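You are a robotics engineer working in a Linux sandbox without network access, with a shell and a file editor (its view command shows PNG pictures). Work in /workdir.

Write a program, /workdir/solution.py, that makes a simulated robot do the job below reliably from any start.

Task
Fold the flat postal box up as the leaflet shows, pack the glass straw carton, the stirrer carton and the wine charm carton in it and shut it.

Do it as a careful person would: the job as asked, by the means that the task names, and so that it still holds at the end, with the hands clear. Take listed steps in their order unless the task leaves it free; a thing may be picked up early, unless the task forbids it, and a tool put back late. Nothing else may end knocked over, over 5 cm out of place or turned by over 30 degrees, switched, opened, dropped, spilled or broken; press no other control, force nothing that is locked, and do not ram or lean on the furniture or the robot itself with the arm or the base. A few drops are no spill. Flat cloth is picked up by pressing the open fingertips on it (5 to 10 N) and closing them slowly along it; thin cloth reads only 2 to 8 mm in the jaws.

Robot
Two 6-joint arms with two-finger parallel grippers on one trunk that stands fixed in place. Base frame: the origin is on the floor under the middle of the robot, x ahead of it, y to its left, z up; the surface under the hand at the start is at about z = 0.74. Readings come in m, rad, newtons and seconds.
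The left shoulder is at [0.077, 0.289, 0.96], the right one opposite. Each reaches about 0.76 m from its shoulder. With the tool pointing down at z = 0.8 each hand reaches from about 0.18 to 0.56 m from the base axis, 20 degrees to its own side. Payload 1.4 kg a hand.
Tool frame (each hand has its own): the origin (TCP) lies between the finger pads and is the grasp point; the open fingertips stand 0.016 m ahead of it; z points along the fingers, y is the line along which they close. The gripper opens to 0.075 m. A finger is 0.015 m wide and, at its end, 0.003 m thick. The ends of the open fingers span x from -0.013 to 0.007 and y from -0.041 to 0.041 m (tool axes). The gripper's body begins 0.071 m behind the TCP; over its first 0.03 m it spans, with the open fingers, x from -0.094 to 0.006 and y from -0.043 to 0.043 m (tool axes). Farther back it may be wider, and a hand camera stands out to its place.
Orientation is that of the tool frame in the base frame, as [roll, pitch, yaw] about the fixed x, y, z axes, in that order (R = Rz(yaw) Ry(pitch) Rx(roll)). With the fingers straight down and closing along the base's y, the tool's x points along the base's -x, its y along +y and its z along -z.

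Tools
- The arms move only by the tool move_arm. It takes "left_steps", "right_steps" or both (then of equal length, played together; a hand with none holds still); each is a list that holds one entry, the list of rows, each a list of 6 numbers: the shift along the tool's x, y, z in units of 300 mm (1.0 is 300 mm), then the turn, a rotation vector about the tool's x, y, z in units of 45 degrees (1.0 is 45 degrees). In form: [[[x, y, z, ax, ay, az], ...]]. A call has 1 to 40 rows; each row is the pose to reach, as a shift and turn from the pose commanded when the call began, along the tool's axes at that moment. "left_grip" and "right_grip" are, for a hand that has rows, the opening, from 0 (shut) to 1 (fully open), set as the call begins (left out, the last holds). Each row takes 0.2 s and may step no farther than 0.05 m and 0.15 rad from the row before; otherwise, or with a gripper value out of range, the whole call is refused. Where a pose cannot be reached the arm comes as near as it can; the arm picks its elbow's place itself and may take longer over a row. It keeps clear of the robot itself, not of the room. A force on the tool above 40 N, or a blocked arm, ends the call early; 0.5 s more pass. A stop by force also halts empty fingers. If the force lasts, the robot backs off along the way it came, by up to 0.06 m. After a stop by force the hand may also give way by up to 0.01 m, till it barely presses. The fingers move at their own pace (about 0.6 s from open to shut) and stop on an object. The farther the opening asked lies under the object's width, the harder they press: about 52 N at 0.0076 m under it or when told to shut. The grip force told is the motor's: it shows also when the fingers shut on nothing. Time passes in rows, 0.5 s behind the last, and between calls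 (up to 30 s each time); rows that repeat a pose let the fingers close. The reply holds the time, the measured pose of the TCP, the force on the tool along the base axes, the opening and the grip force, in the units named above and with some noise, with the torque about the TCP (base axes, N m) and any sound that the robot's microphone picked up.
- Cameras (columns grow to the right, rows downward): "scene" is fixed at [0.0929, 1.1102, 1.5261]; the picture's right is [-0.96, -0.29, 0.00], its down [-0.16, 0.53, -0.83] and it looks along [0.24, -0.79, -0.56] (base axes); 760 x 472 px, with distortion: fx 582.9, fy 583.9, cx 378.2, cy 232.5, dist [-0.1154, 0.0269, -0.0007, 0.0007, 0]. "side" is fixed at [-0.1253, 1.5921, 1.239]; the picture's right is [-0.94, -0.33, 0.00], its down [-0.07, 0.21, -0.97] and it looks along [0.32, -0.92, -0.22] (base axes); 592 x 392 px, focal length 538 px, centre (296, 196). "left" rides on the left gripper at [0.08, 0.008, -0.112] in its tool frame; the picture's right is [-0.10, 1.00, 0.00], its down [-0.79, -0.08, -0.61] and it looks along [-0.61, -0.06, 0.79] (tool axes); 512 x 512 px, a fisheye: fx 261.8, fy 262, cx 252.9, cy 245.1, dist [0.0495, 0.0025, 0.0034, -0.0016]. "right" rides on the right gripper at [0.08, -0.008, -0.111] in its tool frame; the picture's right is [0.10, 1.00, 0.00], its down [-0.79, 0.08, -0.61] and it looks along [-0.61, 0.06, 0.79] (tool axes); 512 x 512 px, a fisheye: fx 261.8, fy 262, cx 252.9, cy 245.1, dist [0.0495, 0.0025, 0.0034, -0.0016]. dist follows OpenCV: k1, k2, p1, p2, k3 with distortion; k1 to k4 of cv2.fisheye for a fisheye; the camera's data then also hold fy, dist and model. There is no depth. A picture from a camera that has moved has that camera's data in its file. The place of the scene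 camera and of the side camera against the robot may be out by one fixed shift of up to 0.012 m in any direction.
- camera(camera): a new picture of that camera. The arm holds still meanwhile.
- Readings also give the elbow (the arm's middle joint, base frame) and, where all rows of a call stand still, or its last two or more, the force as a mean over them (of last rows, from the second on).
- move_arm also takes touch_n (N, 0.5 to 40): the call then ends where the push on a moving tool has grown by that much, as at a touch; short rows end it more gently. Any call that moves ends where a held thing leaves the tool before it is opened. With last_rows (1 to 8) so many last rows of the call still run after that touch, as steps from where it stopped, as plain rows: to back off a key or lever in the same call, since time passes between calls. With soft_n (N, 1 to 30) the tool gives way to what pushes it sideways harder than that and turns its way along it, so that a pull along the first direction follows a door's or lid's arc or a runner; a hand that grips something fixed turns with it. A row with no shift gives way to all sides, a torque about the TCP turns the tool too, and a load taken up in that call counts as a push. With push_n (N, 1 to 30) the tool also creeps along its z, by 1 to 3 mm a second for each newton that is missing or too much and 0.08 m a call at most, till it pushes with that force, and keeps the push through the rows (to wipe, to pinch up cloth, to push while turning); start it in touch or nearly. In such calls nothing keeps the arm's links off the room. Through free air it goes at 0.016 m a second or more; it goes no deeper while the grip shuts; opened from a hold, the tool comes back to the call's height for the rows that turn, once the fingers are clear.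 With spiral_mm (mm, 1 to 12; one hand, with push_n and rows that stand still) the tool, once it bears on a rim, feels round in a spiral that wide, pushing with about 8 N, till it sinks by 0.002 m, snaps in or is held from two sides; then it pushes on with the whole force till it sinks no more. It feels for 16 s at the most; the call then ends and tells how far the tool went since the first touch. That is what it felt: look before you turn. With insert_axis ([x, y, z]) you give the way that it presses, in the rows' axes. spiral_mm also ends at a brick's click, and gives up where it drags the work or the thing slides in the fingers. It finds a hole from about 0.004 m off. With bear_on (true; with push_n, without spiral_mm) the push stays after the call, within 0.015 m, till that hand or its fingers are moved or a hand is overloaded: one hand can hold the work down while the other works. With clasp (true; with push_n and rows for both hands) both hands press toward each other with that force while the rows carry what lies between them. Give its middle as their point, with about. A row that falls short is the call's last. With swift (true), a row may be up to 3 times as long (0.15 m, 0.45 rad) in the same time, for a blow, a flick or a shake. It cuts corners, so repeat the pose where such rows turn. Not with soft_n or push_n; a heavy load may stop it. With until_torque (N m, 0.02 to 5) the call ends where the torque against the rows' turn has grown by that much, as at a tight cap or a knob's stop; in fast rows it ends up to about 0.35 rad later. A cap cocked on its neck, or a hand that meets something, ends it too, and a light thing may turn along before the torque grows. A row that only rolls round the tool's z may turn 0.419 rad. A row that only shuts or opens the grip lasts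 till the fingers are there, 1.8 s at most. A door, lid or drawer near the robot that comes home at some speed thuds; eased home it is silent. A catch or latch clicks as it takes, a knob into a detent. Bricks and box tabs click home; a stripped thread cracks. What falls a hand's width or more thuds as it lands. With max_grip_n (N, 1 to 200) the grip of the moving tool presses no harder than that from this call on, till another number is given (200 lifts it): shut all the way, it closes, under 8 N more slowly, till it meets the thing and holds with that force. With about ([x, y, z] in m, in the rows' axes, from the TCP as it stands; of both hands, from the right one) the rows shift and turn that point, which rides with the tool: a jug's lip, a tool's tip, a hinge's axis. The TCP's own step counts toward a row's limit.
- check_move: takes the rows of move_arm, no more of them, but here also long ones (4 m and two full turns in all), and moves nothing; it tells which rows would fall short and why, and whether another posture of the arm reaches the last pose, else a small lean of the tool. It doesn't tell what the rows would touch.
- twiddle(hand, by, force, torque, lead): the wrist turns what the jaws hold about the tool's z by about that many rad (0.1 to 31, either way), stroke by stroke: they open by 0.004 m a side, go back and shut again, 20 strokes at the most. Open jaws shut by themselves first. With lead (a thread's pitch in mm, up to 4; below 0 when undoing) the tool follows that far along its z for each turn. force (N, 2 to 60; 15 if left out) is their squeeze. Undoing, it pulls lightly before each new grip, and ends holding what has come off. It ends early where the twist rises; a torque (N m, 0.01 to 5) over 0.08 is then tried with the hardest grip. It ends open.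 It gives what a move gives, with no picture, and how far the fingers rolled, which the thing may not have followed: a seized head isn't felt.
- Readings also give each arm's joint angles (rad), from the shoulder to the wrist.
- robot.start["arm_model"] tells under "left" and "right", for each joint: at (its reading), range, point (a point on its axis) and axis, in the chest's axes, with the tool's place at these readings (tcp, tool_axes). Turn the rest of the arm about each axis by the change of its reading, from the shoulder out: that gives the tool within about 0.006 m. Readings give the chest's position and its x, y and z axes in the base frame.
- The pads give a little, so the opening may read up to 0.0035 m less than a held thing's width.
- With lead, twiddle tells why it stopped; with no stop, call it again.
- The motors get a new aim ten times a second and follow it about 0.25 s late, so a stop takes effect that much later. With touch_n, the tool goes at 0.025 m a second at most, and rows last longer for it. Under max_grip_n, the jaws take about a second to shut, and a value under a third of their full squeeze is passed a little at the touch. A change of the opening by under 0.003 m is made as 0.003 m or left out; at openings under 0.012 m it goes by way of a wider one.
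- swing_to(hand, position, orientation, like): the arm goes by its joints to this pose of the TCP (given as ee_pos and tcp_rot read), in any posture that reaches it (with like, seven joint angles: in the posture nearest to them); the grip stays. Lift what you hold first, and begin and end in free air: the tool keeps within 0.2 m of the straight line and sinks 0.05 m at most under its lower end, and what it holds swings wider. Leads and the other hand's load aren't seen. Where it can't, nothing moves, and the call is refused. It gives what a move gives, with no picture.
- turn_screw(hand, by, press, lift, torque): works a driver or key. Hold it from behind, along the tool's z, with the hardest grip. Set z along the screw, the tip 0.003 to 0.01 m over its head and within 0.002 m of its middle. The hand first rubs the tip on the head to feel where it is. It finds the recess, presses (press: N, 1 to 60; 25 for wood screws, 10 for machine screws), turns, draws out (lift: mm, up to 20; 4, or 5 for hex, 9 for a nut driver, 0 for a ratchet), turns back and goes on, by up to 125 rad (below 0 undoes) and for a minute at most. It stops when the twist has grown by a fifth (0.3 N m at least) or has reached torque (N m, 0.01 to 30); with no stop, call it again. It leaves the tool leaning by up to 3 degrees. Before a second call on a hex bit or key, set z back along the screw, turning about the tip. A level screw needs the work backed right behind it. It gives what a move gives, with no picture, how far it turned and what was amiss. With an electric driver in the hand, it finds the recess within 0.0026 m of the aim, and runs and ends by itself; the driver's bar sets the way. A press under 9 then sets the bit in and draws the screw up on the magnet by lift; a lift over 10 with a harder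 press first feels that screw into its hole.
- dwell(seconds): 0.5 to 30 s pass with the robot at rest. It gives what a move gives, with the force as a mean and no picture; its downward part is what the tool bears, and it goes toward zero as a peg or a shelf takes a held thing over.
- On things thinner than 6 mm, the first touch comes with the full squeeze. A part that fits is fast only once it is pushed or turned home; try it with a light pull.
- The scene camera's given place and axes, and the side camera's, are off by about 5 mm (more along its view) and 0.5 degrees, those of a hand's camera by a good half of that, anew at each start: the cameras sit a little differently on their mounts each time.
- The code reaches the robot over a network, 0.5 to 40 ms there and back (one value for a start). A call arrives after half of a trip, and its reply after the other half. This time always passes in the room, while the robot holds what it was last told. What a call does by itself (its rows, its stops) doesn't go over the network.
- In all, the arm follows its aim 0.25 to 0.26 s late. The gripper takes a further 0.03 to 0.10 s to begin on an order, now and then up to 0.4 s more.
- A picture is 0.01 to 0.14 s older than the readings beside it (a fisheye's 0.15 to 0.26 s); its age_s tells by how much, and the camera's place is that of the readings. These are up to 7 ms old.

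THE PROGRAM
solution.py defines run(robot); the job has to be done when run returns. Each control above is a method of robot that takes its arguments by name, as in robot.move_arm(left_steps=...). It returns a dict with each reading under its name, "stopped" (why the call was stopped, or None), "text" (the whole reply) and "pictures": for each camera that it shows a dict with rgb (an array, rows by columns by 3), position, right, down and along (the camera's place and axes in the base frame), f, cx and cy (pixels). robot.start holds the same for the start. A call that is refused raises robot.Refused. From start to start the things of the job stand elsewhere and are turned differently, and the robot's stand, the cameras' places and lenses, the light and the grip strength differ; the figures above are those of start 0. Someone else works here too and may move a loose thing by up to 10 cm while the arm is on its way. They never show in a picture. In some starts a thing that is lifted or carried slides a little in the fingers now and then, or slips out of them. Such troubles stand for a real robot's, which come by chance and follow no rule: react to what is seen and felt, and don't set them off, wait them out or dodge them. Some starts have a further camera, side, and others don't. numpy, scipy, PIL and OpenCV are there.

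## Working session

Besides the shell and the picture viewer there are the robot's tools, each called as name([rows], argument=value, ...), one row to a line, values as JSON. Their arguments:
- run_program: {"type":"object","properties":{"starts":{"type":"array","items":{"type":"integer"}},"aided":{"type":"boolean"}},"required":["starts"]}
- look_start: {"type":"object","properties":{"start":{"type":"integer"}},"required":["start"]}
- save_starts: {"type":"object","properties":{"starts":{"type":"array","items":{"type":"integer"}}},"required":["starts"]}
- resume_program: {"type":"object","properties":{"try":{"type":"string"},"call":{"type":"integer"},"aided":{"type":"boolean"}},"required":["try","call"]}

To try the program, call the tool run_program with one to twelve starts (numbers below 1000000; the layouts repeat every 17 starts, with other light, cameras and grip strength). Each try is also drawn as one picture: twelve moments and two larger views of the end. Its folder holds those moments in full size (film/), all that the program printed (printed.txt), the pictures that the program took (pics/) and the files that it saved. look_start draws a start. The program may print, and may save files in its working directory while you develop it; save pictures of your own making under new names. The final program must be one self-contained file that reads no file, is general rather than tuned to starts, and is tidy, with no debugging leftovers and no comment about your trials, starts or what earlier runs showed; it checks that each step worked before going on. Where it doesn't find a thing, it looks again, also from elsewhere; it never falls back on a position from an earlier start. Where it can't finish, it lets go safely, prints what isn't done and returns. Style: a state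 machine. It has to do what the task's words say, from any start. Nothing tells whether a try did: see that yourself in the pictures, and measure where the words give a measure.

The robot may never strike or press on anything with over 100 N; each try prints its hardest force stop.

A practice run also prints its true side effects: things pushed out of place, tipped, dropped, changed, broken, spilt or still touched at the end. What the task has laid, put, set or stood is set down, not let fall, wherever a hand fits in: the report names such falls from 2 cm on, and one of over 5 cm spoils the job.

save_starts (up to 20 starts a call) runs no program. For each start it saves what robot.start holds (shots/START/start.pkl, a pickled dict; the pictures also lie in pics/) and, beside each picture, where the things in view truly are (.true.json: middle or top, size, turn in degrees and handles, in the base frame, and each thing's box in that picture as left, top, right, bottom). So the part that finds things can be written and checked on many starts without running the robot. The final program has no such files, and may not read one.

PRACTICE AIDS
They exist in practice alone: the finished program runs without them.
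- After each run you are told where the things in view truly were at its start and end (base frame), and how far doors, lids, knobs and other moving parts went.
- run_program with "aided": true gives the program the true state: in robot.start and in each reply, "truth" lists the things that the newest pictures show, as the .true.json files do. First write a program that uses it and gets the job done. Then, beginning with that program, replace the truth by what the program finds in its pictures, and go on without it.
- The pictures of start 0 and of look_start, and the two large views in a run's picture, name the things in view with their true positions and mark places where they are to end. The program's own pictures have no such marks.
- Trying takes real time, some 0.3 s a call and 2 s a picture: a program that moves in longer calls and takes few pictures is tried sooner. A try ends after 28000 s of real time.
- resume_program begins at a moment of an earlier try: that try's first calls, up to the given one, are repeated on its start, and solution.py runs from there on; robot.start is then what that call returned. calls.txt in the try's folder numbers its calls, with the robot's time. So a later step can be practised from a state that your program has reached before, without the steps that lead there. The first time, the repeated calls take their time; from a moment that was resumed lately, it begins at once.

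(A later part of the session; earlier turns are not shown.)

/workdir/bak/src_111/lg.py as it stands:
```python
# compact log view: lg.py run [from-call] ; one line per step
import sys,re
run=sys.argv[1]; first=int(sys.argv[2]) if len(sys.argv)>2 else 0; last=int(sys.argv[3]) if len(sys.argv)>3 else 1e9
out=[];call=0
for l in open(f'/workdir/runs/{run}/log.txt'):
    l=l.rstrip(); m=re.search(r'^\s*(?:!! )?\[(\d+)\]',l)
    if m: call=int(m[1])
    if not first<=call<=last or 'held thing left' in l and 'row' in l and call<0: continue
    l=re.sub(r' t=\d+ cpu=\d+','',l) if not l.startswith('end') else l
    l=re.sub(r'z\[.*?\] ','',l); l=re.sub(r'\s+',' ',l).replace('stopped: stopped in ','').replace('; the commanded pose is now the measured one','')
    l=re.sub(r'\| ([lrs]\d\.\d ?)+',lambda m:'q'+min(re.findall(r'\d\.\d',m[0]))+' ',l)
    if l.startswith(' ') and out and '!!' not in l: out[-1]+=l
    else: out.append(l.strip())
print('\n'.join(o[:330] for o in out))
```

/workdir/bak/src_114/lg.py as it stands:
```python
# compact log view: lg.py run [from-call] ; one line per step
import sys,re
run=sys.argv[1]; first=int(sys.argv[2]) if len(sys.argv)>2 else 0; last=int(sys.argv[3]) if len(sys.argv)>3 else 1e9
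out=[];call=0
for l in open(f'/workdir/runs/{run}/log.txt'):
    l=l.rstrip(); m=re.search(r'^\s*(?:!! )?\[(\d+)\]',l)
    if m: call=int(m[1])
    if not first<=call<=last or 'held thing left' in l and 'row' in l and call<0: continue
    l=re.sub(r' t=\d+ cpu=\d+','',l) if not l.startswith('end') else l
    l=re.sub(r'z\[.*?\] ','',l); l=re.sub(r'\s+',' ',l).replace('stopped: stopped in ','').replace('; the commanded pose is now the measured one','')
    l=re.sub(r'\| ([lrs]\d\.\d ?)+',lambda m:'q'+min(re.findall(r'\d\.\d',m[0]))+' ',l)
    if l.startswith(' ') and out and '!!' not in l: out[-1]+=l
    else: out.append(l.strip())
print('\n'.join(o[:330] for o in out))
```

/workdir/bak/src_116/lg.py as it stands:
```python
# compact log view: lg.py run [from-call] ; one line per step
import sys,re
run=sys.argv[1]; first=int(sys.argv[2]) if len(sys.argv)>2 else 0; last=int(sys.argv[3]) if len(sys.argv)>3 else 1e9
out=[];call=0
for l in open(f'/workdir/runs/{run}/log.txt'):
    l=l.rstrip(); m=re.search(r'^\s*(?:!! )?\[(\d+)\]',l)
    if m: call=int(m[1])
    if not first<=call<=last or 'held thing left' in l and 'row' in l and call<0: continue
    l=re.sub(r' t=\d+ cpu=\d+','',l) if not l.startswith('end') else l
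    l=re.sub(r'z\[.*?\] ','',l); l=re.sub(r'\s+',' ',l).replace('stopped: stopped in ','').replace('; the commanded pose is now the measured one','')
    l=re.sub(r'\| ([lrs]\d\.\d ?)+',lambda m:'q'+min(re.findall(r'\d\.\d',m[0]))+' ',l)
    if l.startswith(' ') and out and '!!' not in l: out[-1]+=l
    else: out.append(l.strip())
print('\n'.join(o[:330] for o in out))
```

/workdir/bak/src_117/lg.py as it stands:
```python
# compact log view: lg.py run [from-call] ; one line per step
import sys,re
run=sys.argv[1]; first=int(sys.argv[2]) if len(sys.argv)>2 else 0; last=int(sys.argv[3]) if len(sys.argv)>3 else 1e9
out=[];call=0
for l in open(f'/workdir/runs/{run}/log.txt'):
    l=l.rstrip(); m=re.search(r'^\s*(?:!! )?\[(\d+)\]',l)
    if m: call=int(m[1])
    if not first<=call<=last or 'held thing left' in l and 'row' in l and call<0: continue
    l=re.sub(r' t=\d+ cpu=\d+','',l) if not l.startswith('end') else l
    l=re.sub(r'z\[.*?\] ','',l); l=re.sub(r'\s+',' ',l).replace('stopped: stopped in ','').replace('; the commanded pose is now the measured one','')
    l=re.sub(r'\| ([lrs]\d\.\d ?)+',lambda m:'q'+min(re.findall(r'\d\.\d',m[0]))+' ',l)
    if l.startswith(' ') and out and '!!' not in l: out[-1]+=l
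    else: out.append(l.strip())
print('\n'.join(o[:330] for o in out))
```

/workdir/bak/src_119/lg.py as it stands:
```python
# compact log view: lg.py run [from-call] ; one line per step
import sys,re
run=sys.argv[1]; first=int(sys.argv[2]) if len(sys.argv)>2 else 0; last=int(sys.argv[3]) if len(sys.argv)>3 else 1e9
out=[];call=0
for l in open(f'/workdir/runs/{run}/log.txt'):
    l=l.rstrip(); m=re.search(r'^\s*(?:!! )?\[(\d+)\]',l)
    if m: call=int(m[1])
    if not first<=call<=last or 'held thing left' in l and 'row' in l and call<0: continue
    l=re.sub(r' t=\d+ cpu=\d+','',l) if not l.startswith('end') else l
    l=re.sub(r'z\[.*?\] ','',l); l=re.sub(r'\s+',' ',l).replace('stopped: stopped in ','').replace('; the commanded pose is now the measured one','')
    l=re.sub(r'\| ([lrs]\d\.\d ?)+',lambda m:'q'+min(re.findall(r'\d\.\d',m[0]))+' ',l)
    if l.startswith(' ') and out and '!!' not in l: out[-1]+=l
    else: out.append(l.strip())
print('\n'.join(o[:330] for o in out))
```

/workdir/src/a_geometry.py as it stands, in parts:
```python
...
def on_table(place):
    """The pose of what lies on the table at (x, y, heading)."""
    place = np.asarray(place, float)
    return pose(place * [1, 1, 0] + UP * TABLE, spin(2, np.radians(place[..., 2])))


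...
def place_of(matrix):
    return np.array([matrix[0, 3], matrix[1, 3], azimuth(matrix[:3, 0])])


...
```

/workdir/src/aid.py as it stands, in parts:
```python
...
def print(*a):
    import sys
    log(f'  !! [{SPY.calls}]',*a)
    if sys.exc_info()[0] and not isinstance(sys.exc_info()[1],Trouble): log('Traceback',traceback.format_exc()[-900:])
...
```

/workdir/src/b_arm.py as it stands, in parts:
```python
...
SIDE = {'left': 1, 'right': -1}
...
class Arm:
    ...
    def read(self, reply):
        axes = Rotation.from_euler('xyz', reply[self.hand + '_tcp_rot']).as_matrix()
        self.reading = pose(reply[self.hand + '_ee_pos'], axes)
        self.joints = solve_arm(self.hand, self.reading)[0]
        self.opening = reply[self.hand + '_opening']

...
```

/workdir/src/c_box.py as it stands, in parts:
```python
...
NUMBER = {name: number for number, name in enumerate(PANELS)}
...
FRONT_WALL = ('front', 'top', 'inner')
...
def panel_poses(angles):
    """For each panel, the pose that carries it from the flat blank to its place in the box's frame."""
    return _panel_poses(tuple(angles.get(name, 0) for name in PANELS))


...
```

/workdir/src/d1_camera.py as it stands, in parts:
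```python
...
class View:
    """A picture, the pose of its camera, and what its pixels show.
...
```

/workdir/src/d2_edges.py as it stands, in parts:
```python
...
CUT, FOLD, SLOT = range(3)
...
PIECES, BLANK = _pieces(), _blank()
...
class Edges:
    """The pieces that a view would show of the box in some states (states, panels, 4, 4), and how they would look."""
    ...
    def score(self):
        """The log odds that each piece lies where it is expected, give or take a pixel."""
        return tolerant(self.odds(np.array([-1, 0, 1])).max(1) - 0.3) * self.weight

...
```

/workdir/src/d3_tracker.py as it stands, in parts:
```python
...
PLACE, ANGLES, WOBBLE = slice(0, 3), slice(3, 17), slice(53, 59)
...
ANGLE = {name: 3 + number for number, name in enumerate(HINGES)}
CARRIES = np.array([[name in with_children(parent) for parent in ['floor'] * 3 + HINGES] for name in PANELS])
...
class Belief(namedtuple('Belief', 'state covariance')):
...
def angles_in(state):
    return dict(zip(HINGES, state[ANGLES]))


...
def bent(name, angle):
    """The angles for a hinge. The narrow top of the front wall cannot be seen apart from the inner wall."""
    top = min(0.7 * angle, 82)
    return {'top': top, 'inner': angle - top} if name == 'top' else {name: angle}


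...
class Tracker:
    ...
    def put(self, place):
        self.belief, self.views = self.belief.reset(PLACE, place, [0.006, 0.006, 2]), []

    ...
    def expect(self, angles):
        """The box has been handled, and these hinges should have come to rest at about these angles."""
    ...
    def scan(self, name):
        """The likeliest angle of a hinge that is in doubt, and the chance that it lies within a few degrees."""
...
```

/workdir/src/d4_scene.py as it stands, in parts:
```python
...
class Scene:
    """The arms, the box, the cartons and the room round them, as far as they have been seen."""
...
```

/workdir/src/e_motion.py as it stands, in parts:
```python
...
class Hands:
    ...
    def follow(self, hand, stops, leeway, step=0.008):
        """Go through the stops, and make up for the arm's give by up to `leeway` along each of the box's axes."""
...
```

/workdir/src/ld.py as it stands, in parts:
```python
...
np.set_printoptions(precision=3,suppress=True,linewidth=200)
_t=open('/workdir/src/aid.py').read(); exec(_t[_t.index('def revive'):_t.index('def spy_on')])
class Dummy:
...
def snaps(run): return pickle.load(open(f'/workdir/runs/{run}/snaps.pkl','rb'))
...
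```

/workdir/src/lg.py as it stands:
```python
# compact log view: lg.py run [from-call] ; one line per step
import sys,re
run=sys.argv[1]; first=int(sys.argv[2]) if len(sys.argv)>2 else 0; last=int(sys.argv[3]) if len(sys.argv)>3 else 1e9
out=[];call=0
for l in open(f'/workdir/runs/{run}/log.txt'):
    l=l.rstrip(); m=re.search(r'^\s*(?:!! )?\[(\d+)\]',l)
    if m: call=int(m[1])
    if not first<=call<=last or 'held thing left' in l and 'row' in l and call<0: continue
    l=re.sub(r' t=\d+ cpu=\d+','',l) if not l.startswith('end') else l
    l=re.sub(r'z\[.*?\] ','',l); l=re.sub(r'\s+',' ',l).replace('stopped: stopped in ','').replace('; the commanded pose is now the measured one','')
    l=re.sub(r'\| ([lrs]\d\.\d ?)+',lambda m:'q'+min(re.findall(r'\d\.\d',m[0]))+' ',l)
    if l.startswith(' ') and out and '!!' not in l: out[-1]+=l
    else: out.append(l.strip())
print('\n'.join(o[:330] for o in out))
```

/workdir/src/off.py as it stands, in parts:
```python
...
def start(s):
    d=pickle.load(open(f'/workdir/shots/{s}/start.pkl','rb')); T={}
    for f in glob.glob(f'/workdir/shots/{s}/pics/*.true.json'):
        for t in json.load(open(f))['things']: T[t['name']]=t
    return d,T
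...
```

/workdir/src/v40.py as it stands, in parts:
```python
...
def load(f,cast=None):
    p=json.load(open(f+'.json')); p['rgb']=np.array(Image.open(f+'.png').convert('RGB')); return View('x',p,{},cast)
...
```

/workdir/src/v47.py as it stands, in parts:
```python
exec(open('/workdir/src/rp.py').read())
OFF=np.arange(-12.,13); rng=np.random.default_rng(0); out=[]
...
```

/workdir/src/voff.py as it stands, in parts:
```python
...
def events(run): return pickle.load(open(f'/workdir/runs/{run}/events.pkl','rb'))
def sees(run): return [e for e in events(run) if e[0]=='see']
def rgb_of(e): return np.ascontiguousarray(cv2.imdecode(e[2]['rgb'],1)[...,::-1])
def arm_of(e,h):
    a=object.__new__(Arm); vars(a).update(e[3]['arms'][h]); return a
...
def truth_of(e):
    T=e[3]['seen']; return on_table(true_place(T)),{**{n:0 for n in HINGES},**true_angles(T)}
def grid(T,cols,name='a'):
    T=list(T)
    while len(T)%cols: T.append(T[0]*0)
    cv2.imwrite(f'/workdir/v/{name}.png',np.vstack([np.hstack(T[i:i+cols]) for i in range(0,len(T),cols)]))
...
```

```bash
cd /workdir/src; python3 lg.py 127_start411; cat ../runs/127_start411/printed.txt
```

```text
[0] row 3 (right hand): the arm was blocked (hand on something outside); the commanded pose is now the
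resume ('126_start413', 499)
mid 126_start411 548 -> ^90 ^98 | front 54/52 top 52/57 q0.9 err -4 -7 -0.3
[561] rolling the front wall
[561] sliding the box -> ^90 | side_l 88/88 q1.1 err -5 -7 -0.7 [624] heard: click, click plan 1.5 r at [ 0.41 0.19 94.86] -> ^90 | front 90/90 q0.8 err -5 -7 -0.2
[633] seating the front wall plan 2.0 l at [ 0.41 0.2 95.41] -> ^90 | front 90/90 q1.0 err -5 -7 -0.2
enough
end [648] t=1183 cpu=6 side_l=90 ear_lf=90 front=90 ear_lb=94 top=88 inner=92 side_r=90 ear_rf=90 ear_rb=95
```

resume_program(try="126_start413", call=544, aided=true)

```text
start 413: the program ran to its end; ended at 1388 s after 198 calls; force stops 0; side effects: none; picture: runs/128_start413/film.png
truly, at the start (base frame, m): flat postal box middle [0.387, 0.286, 0.741], turned 26.0 degrees; glass straw carton middle [0.244, -0.133, 0.753], turned 90.0 degrees; flat postal box inside top [0.386, 0.287, 0.743], turned 26.0 degrees; stirrer carton middle [0.319, -0.137, 0.753], turned 87.0 degrees; wine charm carton middle [0.392, -0.142, 0.754], turned 84.0 degrees; flat postal box left side middle [0.272, 0.229, 0.741], turned to 0.0 degrees (shut 90.0, open 0.0); white order tray middle [0.319, -0.137, 0.746], turned 87.0 degrees; flat postal box left front ear middle [0.317, 0.137, 0.741], turned to -0.0 degrees (shut 90.0, open 0.0); flat postal box front wall middle [0.433, 0.193, 0.741], turned to -0.0 degrees (shut 90.0, open 0.0); flat postal box left back ear middle [0.227, 0.322, 0.741], turned to 0.0 degrees (shut 90.0, open 0.0); flat postal box wall top middle [0.446, 0.166, 0.741], turned to -0.0 degrees (shut 90.0, open 0.0); flat postal box back wall middle [0.342, 0.379, 0.741], turned to -0.0 degrees (shut 90.0, open 0.0); flat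 postal box inner wall middle [0.459, 0.14, 0.741], turned to 0.0 degrees (shut 90.0, open 0.0); flat postal box right side middle [0.502, 0.342, 0.741], turned to 0.0 degrees (shut 90.0, open 0.0); flat postal box left lid wing middle [0.192, 0.418, 0.741], turned to 0.0 degrees (shut 90.0, open 0.0); flat postal box right front ear middle [0.547, 0.25, 0.741], turned to -0.0 degrees (shut 90.0, open 0.0)
truly, at the end (base frame, m): flat postal box middle [0.373, 0.15, 0.742], turned -21.0 degrees; glass straw carton middle [0.244, -0.133, 0.753], turned 90.0 degrees; flat postal box inside top [0.374, 0.151, 0.743], turned -21.0 degrees; stirrer carton middle [0.319, -0.137, 0.753], turned 87.0 degrees; wine charm carton middle [0.392, -0.142, 0.754], turned 84.0 degrees; flat postal box left lid wing middle [0.335, 0.383, 0.742], turned to 0.4 degrees (shut 90.0, open 0.0); flat postal box left back ear middle [0.327, 0.243, 0.771], turned to 94.3 degrees (shut 90.0, open 0.0); white order tray middle [0.319, -0.137, 0.746], turned 87.0 degrees; flat postal box lid middle [0.444, 0.338, 0.742], turned to -0.0 degrees (shut 90.0, open 0.0); flat postal box lid flap middle [0.477, 0.426, 0.742], turned to 0.5 degrees (shut 90.0, open 0.0); flat postal box back wall middle [0.409, 0.247, 0.742], turned to -0.0 degrees (shut 90.0, open 0.0); flat postal box left side middle [0.275, 0.187, 0.768], turned to 82.8 degrees (shut 90.0, open 0.0); flat postal box right back ear middle [0.466, 0.191, 0.768], turned to 94.9 degrees (shut 90.0, open 0.0); flat postal box inner wall middle [0.326, 0.026, 0.788], turned to 21.8 degrees (shut 90.0, open 0.0); flat postal box right lid wing middle [0.555, 0.3, 0.742], turned to 0.1 degrees (shut 90.0, open 0.0); yellow t-shirt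 middle [0.58, -0.378, 0.772], its own corners (two of the hem, then the upper outer ends) [[0.575, -0.299, 0.741], [0.583, -0.371, 0.741], [0.481, -0.427, 0.741], [0.656, -0.323, 0.741]], the middle of its top edge [0.557, -0.462, 0.745], 20% lying open
truly, parts that move: flat postal box left side turns from 90 (shut) to 0 (open) degrees: 0 at the start, 0 to 155.8 on the way, 82.8 at the end; flat postal box left front ear turns from 90 (shut) to 0 (open) degrees: -0 at the start, -61.4 to 160.8 on the way, 58.6 at the end; flat postal box front wall turns from 90 (shut) to 0 (open) degrees: -0 at the start, -2.4 to 90.6 on the way, 15.8 at the end; flat postal box left back ear turns from 90 (shut) to 0 (open) degrees: 0 at the start, -58.2 to 160.8 on the way, 94.3 at the end; flat postal box wall top turns from 90 (shut) to 0 (open) degrees: -0 at the start, -0.3 to 98.7 on the way, 48.7 at the end; flat postal box back wall turns from 90 (shut) to 0 (open) degrees: -0 at the start, -3.1 to 0.7 on the way, -0 at the end; flat postal box inner wall turns from 90 (shut) to 0 (open) degrees: 0 at the start, 0 to 46.7 on the way, 21.8 at the end; flat postal box right side turns from 90 (shut) to 0 (open) degrees: 0 at the start, 0 to 153.6 on the way, 90 at the end
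```

```bash
cd /workdir/src; python3 lg.py 128_start413; cat ../runs/128_start413/printed.txt; ls ../runs | tail -3
```

```text
[0] left hand out of reach: row 1 (row 1: the arm would meet the other arm; short by 0.023 m and 0.087 rad)
resume ('126_start413', 499)
mid 126_start413 544 [545] left hand out of reach: row 1 (row 1: the arm would meet the other arm; short by 0.011 m and 0.017 rad) [546] left hand out of reach: row 1 (row 1: the arm would meet the other arm; short by 0.024 m and 0.017 rad) -> ^90 ^98 | front 92/52 top 49/58 q0.3 err 5 -2 0.1
[566] rolling the front wall [574] view 5 right does not fit [577] search True l0.4 s0.9 l0.3 err 4 1 0.1 [586] row 3 (right hand): the held thing left the tool [600] row 5 (right hand): the held thing left the tool [625] view 8 right does not fit [628] search True r0.9 s0.9 l0.8 err 4 -0 0.1 [634] view 12 left does not fit [637
[643] rolling the front wall
[643] sliding the box
!! [648] In state fold_front: the box has been moved.
[651] rolling the front wall
[651] sliding the box [664] view 20 left does not fit [667] search True l0.4 l0.4 s0.9 err -8 -5 -0.1 [670] view 23 left does not fit [673] search True s0.9 r0.4 err -16 -41 -0.3 [676] view 26 left does not fit [679] search True s1.0 r0.5 err -16 -40 -0.4 [682] view 29 left does not fit [685] search True s0.9 r0.5 err -16 -39 -0
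!! [692] In state fold_front: the box has been moved.
[694] rolling the front wall [702] view 36 right does not fit [705] search True l0.7 s1.1 l0.6 err 2 3 -0.0 plan 1.8 r at [ 0.36 0.13 69.25] plan 1.7 r at [ 0.38 0.17 68.95] -> ^16 ^52 ^59 ^87 | ear_lf 57/59 ear_rf 93/87 front 11/16 top 52/49 q0.8 err 2 2 0.1
[741] rolling the front wall
!! [741] In state fold_front: rolling the front wall did not work.
!! [742] Not done: the front wall is not rolled over the ears; its tabs are not home; the lid's wings are not folded; the back wall is not raised; the lid's flap is not folded; the cartons are not all packed; the lid is not shut.
end [742] t=1388 cpu=146 side_l=83 ear_lf=59 front=16 ear_lb=94 top=49 inner=22 side_r=90 ear_rf=87 ear_rb=95
126_start415
127_start411
128_start413
```

View /workdir/runs/128_start413/film.png

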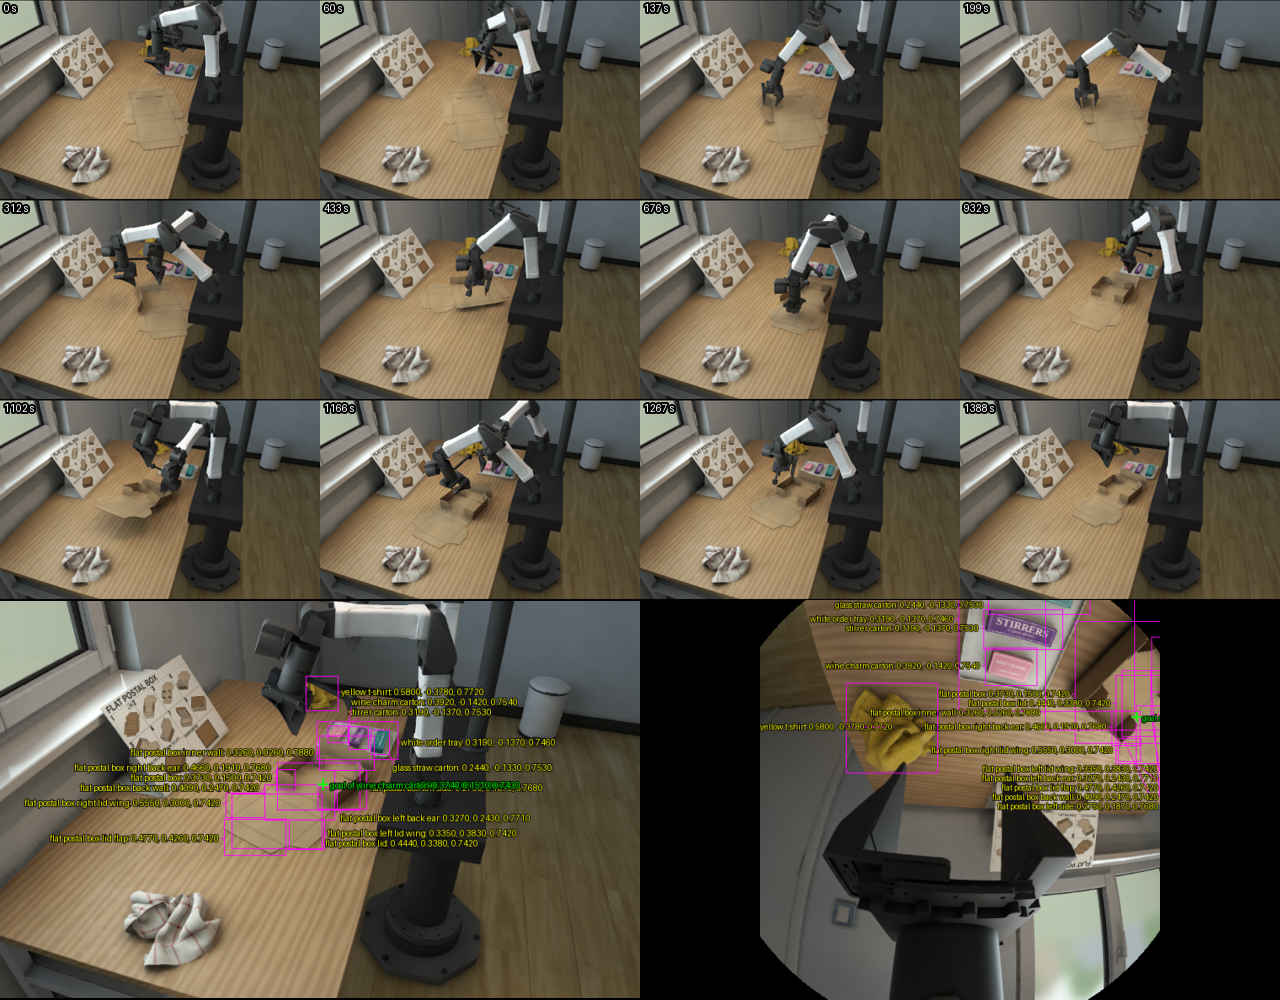

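```bash
cd /workdir/src; python3 tr.py 128_start413 544 566 front,top,inner,ear_lf,ear_rf | cut -c1-200; cat voff.py; python3 - <<'E'
import pickle
exec(open('/workdir/src/ld.py').read())
E=pickle.load(open('/workdir/runs/128_start413/events.pkl','rb'))
for e in E[:30]:
    print(e[0],e[1] if e[0]!='resume' else '', e[3]['call'] if e[0]=='see' else str(e[2])[:120] if e[0]=='call' else '')
E
```

```text
545 mo 90 98 47 92 92 box(-5.3,3.6,0.1) | l [62.9 -7.4 26.4] e[-0.3 0.1 -2.3] F[0. 0. 0.] o0.0 | r [-60.2 0.7 8.5] e[-0. 0.1 -0. ] F[0. 0. 0.] o38.7 
546 mo 90 98 47 92 92 box(-5.3,3.6,0.1) | l [ 84.5 -6.5 108.1] e[-21.9 -0.9 -83.8] F[0. 0. 0.] o0.0 
547 mo 90 98 47 92 92 box(-3.4,7.6,-0.2) | l [62.6 -7.3 24.2] e[ 0. -0.1 -0. ] F[0. 0. 0.] o0.0 | r [-60.2 0.8 10.5] e[ 0.5 2. -2.2] F[0. 0. 0.] o39.0 
548 mo 62 61 25 90 90 box(11.9,9.9,-0.4) | r [-60.2 0.8 10.5] e[ 1.7 4.5 -2.6] F[0. 0. 0.] o60.9 
549 mo 52 58 25 90 90 box(15.4,15.3,-1.7) | r [-59.7 20.8 93.2] e[ -0. 8.9 -16.4] F[0. 0. 0.] o60.9 
550 mo 52 58 25 90 90 box(15.4,15.3,-1.7) | r [-405.7 -22.1 290. ] e[ -0.9 2.1 -16.2] F[0. 0. 0.] o60.9 
551 sw 52 58 25 90 90 box(15.4,15.3,-1.7) 
552 mo 52 58 25 90 90 box(15.4,15.3,-1.7) | l [63.3 -8.2 27. ] e[ 0.2 -2.1 2.3] F[0. 0. 0.] o0.0 
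553 mo 52 nan 25 90 90 box(15.4,15.3,-1.7) | l [ 84.9 -7.2 108.7] e[ 3.2 -1.3 4.6] F[0. 0. 0.] o0.0 
554 mo 52 58 25 90 90 box(15.4,15.3,-1.7) | l [-89.4 2.3 132.3] e[ 2.2 -1.4 0.2] F[0. 0. 0.] o75.0 
555 sw 52 58 25 90 90 box(15.4,15.3,-1.7) 
556 dw 52 58 25 90 90 box(15.4,15.3,-1.7) 
558 mo 52 58 25 90 90 box(1.3,6.0,-0.0) | l [-129.8 30.7 124.6] e[ 1.1 -0.5 -1. ] F[0. 0. 0.] o75.0 
559 dw 52 58 25 90 90 box(1.3,6.0,-0.0) 
561 mo 52 58 25 90 90 box(1.0,6.3,-0.0) | l [ -9.9 12.2 134.3] e[-0.3 -0.8 -0.9] F[0. 0. 0.] o75.0 
562 dw 52 58 25 90 90 box(1.0,6.3,-0.0) 
564 mo 52 58 25 90 90 box(0.7,5.8,-0.0) | l [-52.1 60.8 134.3] e[0.5 0.3 0.5] F[0. 0. 0.] o75.0 
565 dw 52 58 25 90 90 box(0.7,5.8,-0.0) 
import pickle,sys,time,glob
for _f in 'a_geometry b_arm c_box d_room d1_camera d2_edges d3_tracker d4_scene truth'.split(): exec(open(f'/workdir/src/{_f}.py').read())
exec(open('/workdir/dev/calfix.py').read())
np.set_printoptions(precision=3,suppress=True,linewidth=200)
def events(run): return pickle.load(open(f'/workdir/runs/{run}/events.pkl','rb'))
def sees(run): return [e for e in events(run) if e[0]=='see']
def rgb_of(e): return np.ascontiguousarray(cv2.imdecode(e[2]['rgb'],1)[...,::-1])
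def arm_of(e,h):
    a=object.__new__(Arm); vars(a).update(e[3]['arms'][h]); return a
def true_cam(e):
    c=Camera(e[2]); a=arm_of(e,e[1]); c.pose=a.tool@nudge(a.faults[12:])@inverse(a.reading)@c.pose; return c
def truth_of(e):
    T=e[3]['seen']; return on_table(true_place(T)),{**{n:0 for n in HINGES},**true_angles(T)}
def grid(T,cols,name='a'):
    T=list(T)
    while len(T)%cols: T.append(T[0]*0)
    cv2.imwrite(f'/workdir/v/{name}.png',np.vstack([np.hstack(T[i:i+cols]) for i in range(0,len(T),cols)]))
def wire(im,cam,box,angles,k=2,col=(255,255,0),zs=(CARD/2,)):
    for p,M in zip(PANELS.values(),box@panel_poses(angles)):
        for a,b in zip(p.outline,np.roll(p.outline,-1,0)):
            L=np.linspace(a,b,int(norm(b-a)/0.006)+2)
            for z in zs:
                for u in cam.project(apply(M,np.c_[L,np.full(len(L),z)])): cv2.circle(im,tuple(np.int32((u*k+(k-1)/2)*16)),12,col,-1,cv2.LINE_AA,4)
    return im
def big(e,k=2): return cv2.resize(cv2.imdecode(e[2]['rgb'],1),None,fx=k,fy=k,interpolation=cv2.INTER_CUBIC)
def view_of(e): return View(e[1],{**e[2],'rgb':rgb_of(e)},{h:arm_of(e,h) for h in SIDE})
def tinted(v):
    im=np.uint8(np.clip(np.exp(v.shade)[...,None].repeat(3,2)-4,0,255))[...,::-1].copy(); im[~v.open]=im[~v.open]//2+np.uint8([0,0,110]); m=v.open&~v.brown; im[m]=im[m]//2+np.uint8([120,0,0]); return im

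def shot(n):
    st=pickle.load(open(f'/workdir/shots/{n}/start.pkl','rb')); T={}
    import json
    for f in glob.glob(f'/workdir/shots/{n}/pics/*.true.json'):
        j=json.load(open(f)); T.update({t['name']:t for t in (j if isinstance(j,list) else j['things'])})
    return st,T
def drawn(v,edges,odds,k=2):
    im=cv2.resize(np.uint8(np.clip(np.exp(v.shade)[...,None].repeat(3,2)-4,0,255))[...,::-1],None,fx=k,fy=k,interpolation=cv2.INTER_CUBIC)
    for p,o in zip(edges.pixel,odds):
        if o: cv2.circle(im,tuple(np.int32((p*k+(k-1)/2)*16)),26,(0,255,0) if o>0.7 else (0,255,255) if o>-0.3 else (0,0,255),-1,cv2.LINE_AA,4)
    return im
resume  
call put [array([ 0.414,  0.174, 80.682])]
call assume [{'front': 50, 'top': 50, 'inner': 22}]
call expect [{'front': np.float64(50.0), 'top': np.float64(72.0)}]
see left 557
call follow [('@', 'View', 0)]
see left 560
call follow [('@', 'View', 1)]
call resolve [0.9]
see left 563
call follow [('@', 'View', 2)]
call resolve [0.9]
see left 566
call follow [('@', 'View', 3)]
call resolve [0]
see left 570
call follow [('@', 'View', 4)]
see right 574
call follow [('@', 'View', 5)]
see scene 576
see left 577
call search [[('@', 'View', 5), ('@', 'View', 6), ('@', 'View', 7)]]
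call assume [{'front': np.float64(90.18575859373564), 'top': np.float64(49.099487805838535), 'inner': np.float64(21.459837503560212)
call assume [{'front': np.float64(90.18575859373564), 'top': np.float64(49.099487805838535), 'inner': np.float64(21.459837503560212)
call assume [{'front': np.float64(90.18575859373564), 'top': np.float64(49.099487805838535), 'inner': np.float64(21.459837503560212)
call assume [{'front': np.float64(90.18575859373564), 'top': np.float64(49.099487805838535), 'inner': np.float64(21.459837503560212)
call assume [{'front': np.float64(90.18575859373564), 'top': np.float64(49.099487805838535), 'inner': np.float64(21.459837503560212)
call assume [{'front': np.float64(90.18575859373564), 'top': 49.28, 'inner': np.float64(21.459837503560212)}]
call assume [{'front': np.float64(90.18575859373564), 'top': 50.56, 'inner': 22.400000000000002}]
call assume [{'front': np.float64(90.18575859373564), 'top': np.float64(50.56), 'inner': 26.240000000000002}]
```

```bash
cd /workdir/src; cat > v54.py <<'E'
exec(open('/workdir/src/voff.py').read())
S=sees('128_start413')[:4]
T=[]
for e in S:
    im=cv2.imdecode(e[2]['rgb'],1); T.append(cv2.resize(im,(640,640)))
grid(T,2)
E
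python3 v54.py; cat d2_edges.py; cat rp.py
```

```text
# ======================================================================== the box's edges in a picture

CUT, FOLD, SLOT = range(3)
Pieces = namedtuple('Pieces', 'panel parent sort middle half')


def _pieces():
    """Short straight pieces of the blank's cut edges, creases and slots; each runs clockwise round its panel."""
    def on_crease(name, ends):
        return np.abs((ends - PANELS[name].crease) @ cross(UP, PANELS[name].axis)).max() < 0.0002

    lines = [('floor', SLOT, np.array([[-0.0699, 0.057 * side - 0.013, 0], [-0.0699, 0.057 * side + 0.013, 0]]))
             for side in (1, -1)]
    for name, panel in PANELS.items():
        corners = np.c_[panel.outline, np.zeros(len(panel.outline))]
        if cv2.contourArea(np.float32(panel.outline), True) > 0:
            corners = corners[::-1]
        for ends in np.stack([corners, np.roll(corners, -1, 0)], 1):
            if not any(on_crease(child, ends) for child in HINGES if PANELS[child].parent == name):
                lines.append((name, FOLD if panel.parent and on_crease(name, ends) else CUT, ends))
    rows = []
    for name, sort, (a, b) in lines:
        count = int(norm(b - a) / 0.015 + 0.6)
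        rows += [(NUMBER[name], NUMBER[PANELS[name].parent or name], sort,
                  a + (b - a) * (k + 0.5) / count + UP * CARD / 2, (b - a) / count / 2) for k in range(count)]
    return Pieces(*map(np.array, zip(*rows)))


def _blank():
    """For each millimetre of the flat blank, the number of its panel."""
    numbers = np.full((700, 700), -1, np.int16)
    for number, panel in enumerate(PANELS.values()):
        cv2.fillPoly(numbers, [np.int32((panel.outline[:, ::-1] * 1000 + 350) * 8)], number, shift=3)
    return numbers


PIECES, BLANK = _pieces(), _blank()


def cast(eye, rays, poses):
    """How far rays (states, n, 3) go till they meet a panel (states, panels, 4, 4), and which one that is."""
    axes = poses[..., :3, :3]
    eyes, rays = (eye - poses[..., None, :3, 3]) @ axes, rays[:, None] @ axes
    reach = (CARD / 2 - eyes[..., 2]) / (rays[..., 2] + 1e-12)
    cells = np.clip((eyes[..., :2] + rays[..., :2] * reach[..., None]) * 1000 + 350.5, 0, len(BLANK) - 1).astype(int)
    reach[(BLANK[cells[..., 0], cells[..., 1]] != np.arange(len(PANELS))[:, None]) | (reach < 0)] = np.inf
    return reach.min(1), reach.argmin(1)


DAYLIGHT = np.array([0.77, 0.19, 1])
RIM_BAND, SLIT, CREASE, CONTRAST, PLAIN = range(5)

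# For each look of an edge, how much the cues speak for it (as log odds). The columns: the change of shade as it is
# expected, and either way; the changes of redness and of depth of colour; darkness; ripple; and a constant.
EVIDENCE = np.array([[0.0, 0.0, 1.13, 0.0, 0.8, 1.09, -1.84],
                     [0.0, 0.0, 0.0, 0.0, 1.6, 0.0, -1.01],
                     [0.0, 0.0, 0.0, 0.0, 1.2, 0.0, -0.87],
                     [1.67, 0.0, 0.0, 0.29, 0.0, 0.0, -2.09],
                     [0.0, 1.63, 0.79, 0.0, 0.0, -0.64, -1.45]])


def shade_of(normals):
    return np.log(0.37 + 0.63 * np.maximum(normals @ DAYLIGHT, 0))


def tolerant(odds, sigma=0):
    """Log odds that allow for a piece being hidden by something unforeseen, or lying some pixels aside."""
    ratios = np.exp(np.minimum(odds, 3.5))
    return np.log(0.15 + 0.85 * (ndimage.gaussian_filter1d(ratios, sigma) if sigma else ratios))


class Edges:
    """The pieces that a view would show of the box in some states (states, panels, 4, 4), and how they would look."""

    def __init__(self, view, poses, chosen=slice(None)):
        panel, parent, sort, middle, half = (column[chosen] for column in PIECES)
        own = poses[:, panel]
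        middle, half = apply(own, middle[:, None])[..., 0, :], (own[..., :3, :3] @ half[..., None])[..., 0]
        normal, other = own[..., :3, 2], poses[:, parent][..., :3, 2]
        outward, back, distance = unit(cross(normal, half)), unit(view.eye - middle), norm(view.eye - middle)
        across = unit(cross(back, half))
        across *= np.sign(dot(across, outward))[..., None]

        def beside(offset):
            """The normal of the face that is seen there, its distance from the piece's panel, and if it is wood."""
            rays = unit(middle + across * offset - view.eye)
            reach, met = cast(view.eye, rays, poses)
            normals, wood = np.take_along_axis(poses[..., :3, 2], met[..., None], 1), reach > 9
            normals = np.where(wood[..., None], UP, normals * -np.sign(dot(normals, rays))[..., None])
            return normals, np.abs(dot(view.eye + rays * np.minimum(reach, 9)[..., None] - middle, normal)), wood

        (near, near_gap, near_wood), (far, far_gap, far_wood) = beside(-0.0028), beside(0.0028)
        flush = (dot(near, far) > 0.985) & (np.maximum(near_gap, far_gap) < 0.002)
        contrast, wood = shade_of(far) - shade_of(near), far_wood * 1 - near_wood
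        band = (sort == CUT) & (dot(outward, back) > 0.1) & ~flush
        face_on = band & (dot(outward, back) > 0.5)
        look = np.select([face_on, np.abs(contrast) > 0.3, (sort == FOLD) & (wood == 0), flush, band],
                         [RIM_BAND, CONTRAST, CREASE, SLIT, RIM_BAND], PLAIN)
        width = np.select([look == CREASE, band, sort == SLOT], [0.005, CARD * dot(outward, back), 0.004], 0.0015)

        # The line that shows lies on one of the card's faces; a cut face is dark, and joins the darker side.
        hollow = np.where(np.minimum(dot(normal, back), dot(other, back)) > 0, 1, -1)
        corner = (normal + other) * (hollow / np.maximum(1 + dot(normal, other), 0.8))[..., None]
        face = np.sign(dot(normal, back)) * np.where(band, -np.sign(contrast) * (look == CONTRAST), 1)
        point = middle + np.where((sort == FOLD)[:, None], corner, normal * face[..., None]) * CARD / 2

        seen = (cast(view.eye, unit(point - view.eye), poses)[0] > norm(point - view.eye) - 0.002)
        seen &= flush | (sort != SLOT)
        self.view, (self.state, number) = view, np.nonzero(seen)
        self.piece, self.point, self.look = np.arange(len(PIECES.panel))[chosen][number], point[seen], look[seen]
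        self.contrast, self.wood = np.clip(contrast[seen] / 0.4, -1, 1), wood[seen]
        self.pixel = view.project(self.point)
        self.along = view.project(self.point + half[seen]) - self.pixel
        sideways = view.project(self.point + across[seen] * 0.001) - self.pixel
        self.normal = unit(self.along[:, ::-1] * [1, -1] + 1e-9)
        self.normal *= np.sign(dot(self.normal, sideways))[:, None]
        self.weight = np.minimum(norm(self.along) / 4.5, 1) * (view.slopes_at(self.pixel)[:, -1] > 0.99)
        self.sigma = (width * view.focus[0] / distance)[seen] * 0.45

    def cues(self, offsets):
        """The cues (pieces, offsets, cues) with the pieces shifted sideways by some pixels, and where they hold."""
        pixels = self.pixel[:, None] + self.normal[:, None] * offsets[:, None]
        values = self.view.slopes_at(pixels + np.multiply.outer([-0.8, -0.4, 0, 0.4, 0.8], self.along[:, None]))
        x, y = np.float32(self.normal.T[..., None])
        ripple = np.abs(values[..., 0] * y - values[..., 1] * x).mean(0)
        values = values.mean(0)
        shade, red, depth = (values[..., k] * x + values[..., k + 1] * y for k in (0, 2, 4))
        shares = [np.interp(self.sigma, SCALES, row)[:, None] for row in np.eye(3)]
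        dark = sum(share * (values[..., k] * x * x + 2 * values[..., k + 1] * x * y + values[..., k + 2] * y * y)
                   for k, share in zip((6, 9, 12), shares))
        contrast, wood = self.contrast[:, None], self.wood[:, None] * (1 - np.abs(self.contrast[:, None]))
        dark /= np.where(self.look == CREASE, 0.008, 0.03)[:, None]
        cues = [np.arcsinh(shade / 0.03) * contrast, np.arcsinh(np.abs(shade) / 0.015), np.arcsinh(red / 0.006) * wood,
                np.arcsinh(depth / 0.025) * -contrast, np.arcsinh(dark), np.arcsinh(ripple / 0.015), 1 + 0 * shade]
        return np.stack(cues, -1), values[..., 15] > 0.99

    def odds(self, offsets):
        """The log odds (pieces, offsets) that a piece lies so many pixels aside; 0 where the picture does not tell."""
        cues, valid = self.cues(offsets)
        return (cues @ EVIDENCE[self.look][..., None])[..., 0] * valid

    def score(self):
        """The log odds that each piece lies where it is expected, give or take a pixel."""
        return tolerant(self.odds(np.array([-1, 0, 1])).max(1) - 0.3) * self.weight

    def prominence(self):
        """A score by how each piece stands out from the places beside it, which holds where all edges are faint."""
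        odds = ndimage.maximum_filter1d(self.odds(np.arange(-10, 11)), 3)
        return 5 * ((odds[:, 10:11] > odds[:, np.r_[1:7, 14:20]]).mean(1) - 0.71) * self.weight

    def levers(self):
        """How many pixels each piece moves sideways for a twist (shift, turn about the base's origin)."""
        slopes = dot(self.view.project(self.point + np.eye(3)[:, None] * 1e-4) - self.pixel, self.normal).T / 1e-4
        return np.hstack([slopes, cross(self.point, slopes)])
# offline replay of the tracker from events: replay(run, on) calls on(kind,args,scene,info) after each call
exec(open('/workdir/src/voff.py').read())
def replay(run,on=None,first=0,last=1e9,before=None):
    EV=events(run); sc=Scene(pickle.load(open('/workdir/shots/0/start.pkl','rb'))); V={}; S=[e for e in EV if e[0]=='see']; cur=None
    if first:
        SN=pickle.load(open(f'/workdir/runs/{run}/snaps.pkl','rb')); first=max(c for c in SN if c<=first); t=SN[first]['scene'][2]['tracker'][2]
        sc.tracker.belief=Belief(*t['belief']); sc.tracker.usual_quality.update(t['usual'])
        for h in SIDE: sc.arms[h].faults=sc.tracker.belief.state[FAULTS[h]]
    @lru_cache(3)
    def cast_of(n): return view_of([e for e in S if e[1]==n][0]).cast
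    def arg(a):
        if type(a) is tuple and a[:2]==('@','View'):
            if a[2] not in V:
                e=S[a[2]]; A={h:arm_of(e,h) for h in SIDE}
                for h in SIDE: A[h].faults=sc.arms[h].faults
                V[a[2]]=View(e[1],{**e[2],'rgb':rgb_of(e)},A,cast_of(e[1])); V[a[2]].id=a[2]; V[a[2]].e=e
                for k in list(V)[:-14]: del V[k]
            return V[a[2]]
        return [arg(x) for x in a] if type(a) is list else a
    for e in EV:
        if e[0]=='see': cur=e
        if cur and cur[3]['call']>last: break
        if e[0]!='call' or first and (not cur or cur[3]['call']<=first): continue
        a=arg(e[2])
        if e[1]=='find': a[0]=sc.cartons[a[0]]
        if e[1]=='see_grip': continue
        if before: before(e[1],a,sc,cur)
        r=getattr(sc.tracker if hasattr(sc.tracker,e[1]) else sc,e[1])(*a)
        if on: on(e[1],a,sc,cur,r)
    return sc
```

View /workdir/v/a.png

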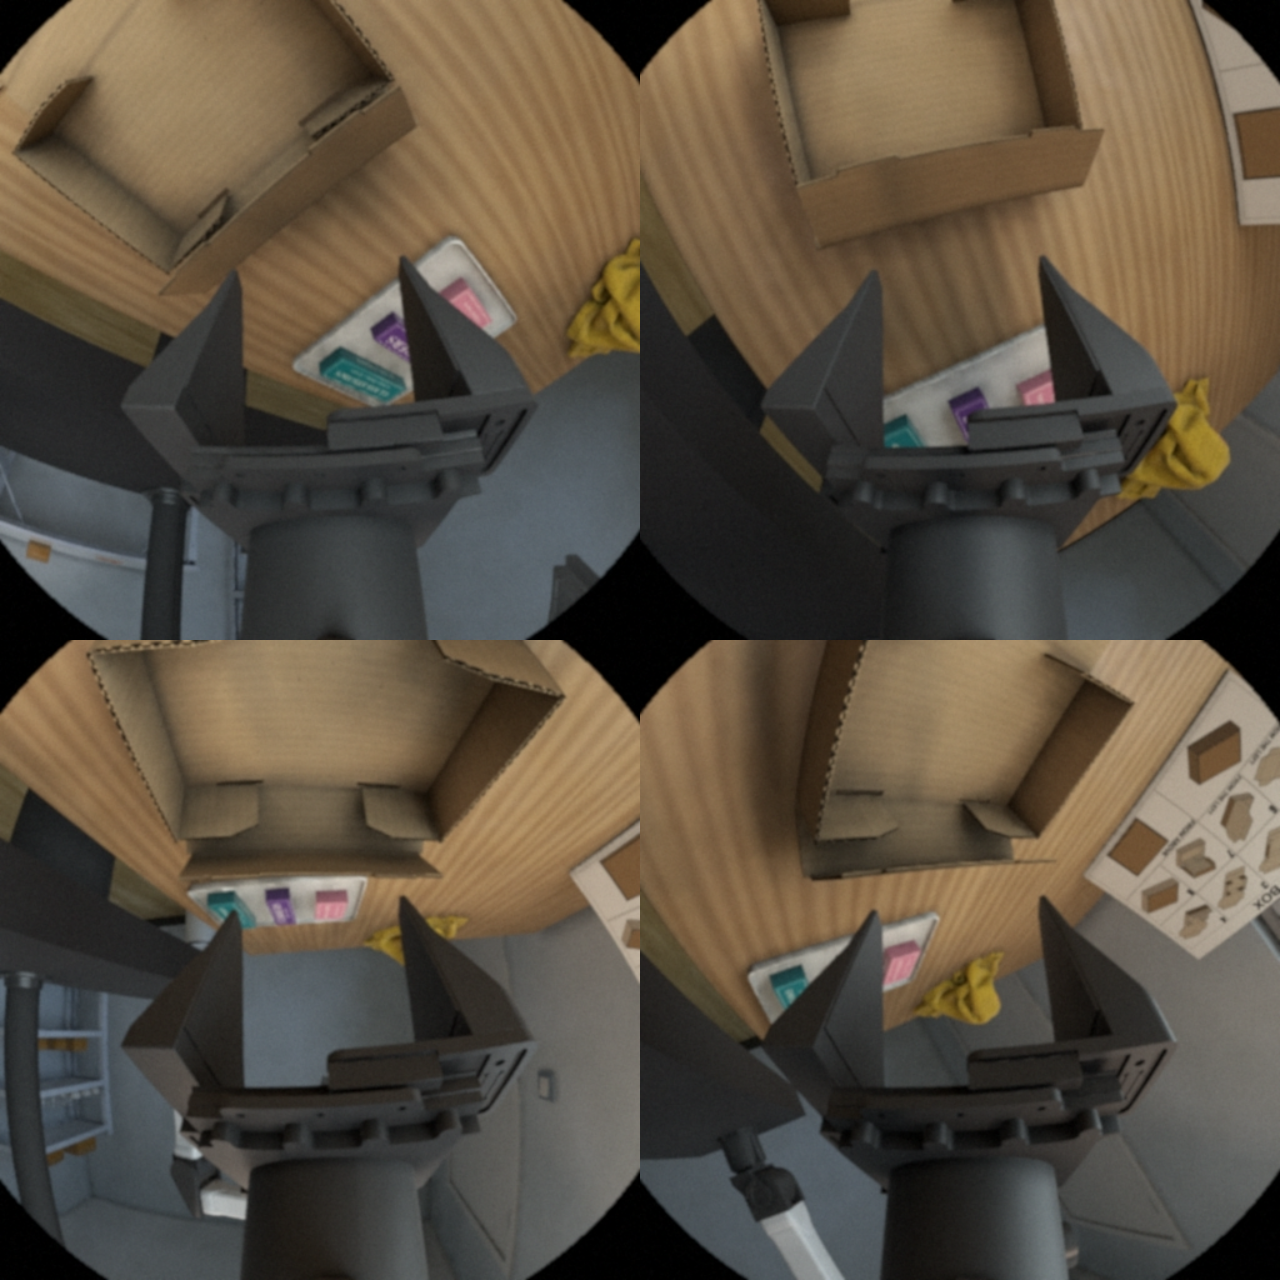

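```bash
cd /workdir/src; cat > v55.py <<'E'
exec(open('/workdir/src/rp.py').read())
_t=open('/workdir/src/aid.py').read()
def run_case(run,snaprun,snapcall,first,last,prior=None):
    EV=events(run); sc=Scene(pickle.load(open('/workdir/shots/0/start.pkl','rb'))); tr=sc.tracker
    t=pickle.load(open(f'/workdir/runs/{snaprun}/snaps.pkl','rb'))[snapcall]['scene'][2]['tracker'][2]
    tr.belief=Belief(*t['belief']); tr.usual_quality.update(t['usual'])
    S=[e for e in EV if e[0]=='see' and first<=e[3]['call']<=last and e[1]!='scene']
    box,ang=truth_of(S[0]); tr.put(place_of(box)); tr.expect(prior or dict(front=50,top=72))
    print(run,'truth',{n:round(ang[n]) for n in FRONT_WALL})
    for e in S:
        A={h:arm_of(e,h) for h in SIDE}
        v=View(e[1],{**e[2],'rgb':rgb_of(e)},A,None); ok=tr.follow(v)
        t0=time.time(); print('  ',e[3]['call'],ok,'scan',np.round(tr.scan('front'),2),'%.2fs'%(time.time()-t0),end=' ')
        state=tr.belief.state; F=np.arange(-4,100,2); T=np.arange(-4,190,3); moving=CARRIES[:,ANGLE['front']][PIECES.panel]&~((PIECES.panel==NUMBER['front'])&(PIECES.sort==FOLD))
        t0=time.time(); O=np.zeros((len(T),len(F)))
        for i,top in enumerate(T):
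            poses=on_table(state[PLACE])@[panel_poses({**angles_in(state),'front':f,**bent('top',top)}) for f in F]
            for view in tr.views:
                ed=Edges(view,poses,moving); O[i]+=np.logaddexp(np.bincount(ed.state,0.6*ed.score(),len(F)),-3)
        o=O.copy(); out=[]
        for _ in range(3):
            i,j=np.unravel_index(o.argmax(),o.shape); out.append((int(F[j]),int(T[i]),round(float(o[i,j]),1))); o[max(i-4,0):i+5,max(j-4,0):j+5]=-99
        print('joint',out,'%.1fs'%(time.time()-t0))
run_case('128_start413','126_start413',499,550,567)
run_case('127_start411','126_start411',467,550,562)
run_case('126_start411','126_start411',467,550,567)
E
python3 v55.py
```

```text
128_start413 truth {'front': 52, 'top': 58, 'inner': 25}
   557 False scan [50.    0.62] 0.01s joint [(-4, -4, 0.0), (6, -4, 0.0), (16, -4, 0.0)] 0.6s
   560 True scan [50.09  0.59] 0.03s joint [(52, 17, 11.9), (52, 2, 7.4), (54, 89, 5.0)] 1.3s
   563 True scan [55.16  0.97] 0.04s joint [(52, 17, 29.5), (68, 155, 28.0), (52, 2, 26.8)] 1.9s
   566 True scan [58.  1.] 0.06s joint [(56, 173, 65.0), (54, 83, 57.9), (54, 158, 53.7)] 2.5s
127_start411 truth {'front': 52, 'top': 57, 'inner': 20}
   557 True scan [54.  1.] 0.03s joint [(52, 80, 64.3), (52, 59, 37.1), (94, 158, 27.5)] 1.3s
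   561 True scan [54.  1.] 0.05s joint [(52, 80, 86.4), (54, 65, 45.0), (48, 95, 43.8)] 2.0s
126_start411 truth {'front': 52, 'top': 56, 'inner': 20}
   557 True scan [55.12  1.  ] 0.03s joint [(48, 5, 12.0), (56, 77, 11.4), (44, 173, 10.8)] 1.3s
   560 True scan [54.  1.] 0.04s joint [(52, 179, 43.9), (52, 77, 39.7), (52, 164, 24.5)] 1.9s
   563 True scan [54.  1.] 0.05s joint [(54, 179, 50.4), (54, 77, 43.5), (54, 164, 25.4)] 2.6s
   566 True scan [54.  1.] 0.09s joint [(54, 179, 79.9), (54, 74, 73.1), (54, 164, 41.4)] 3.4s
```

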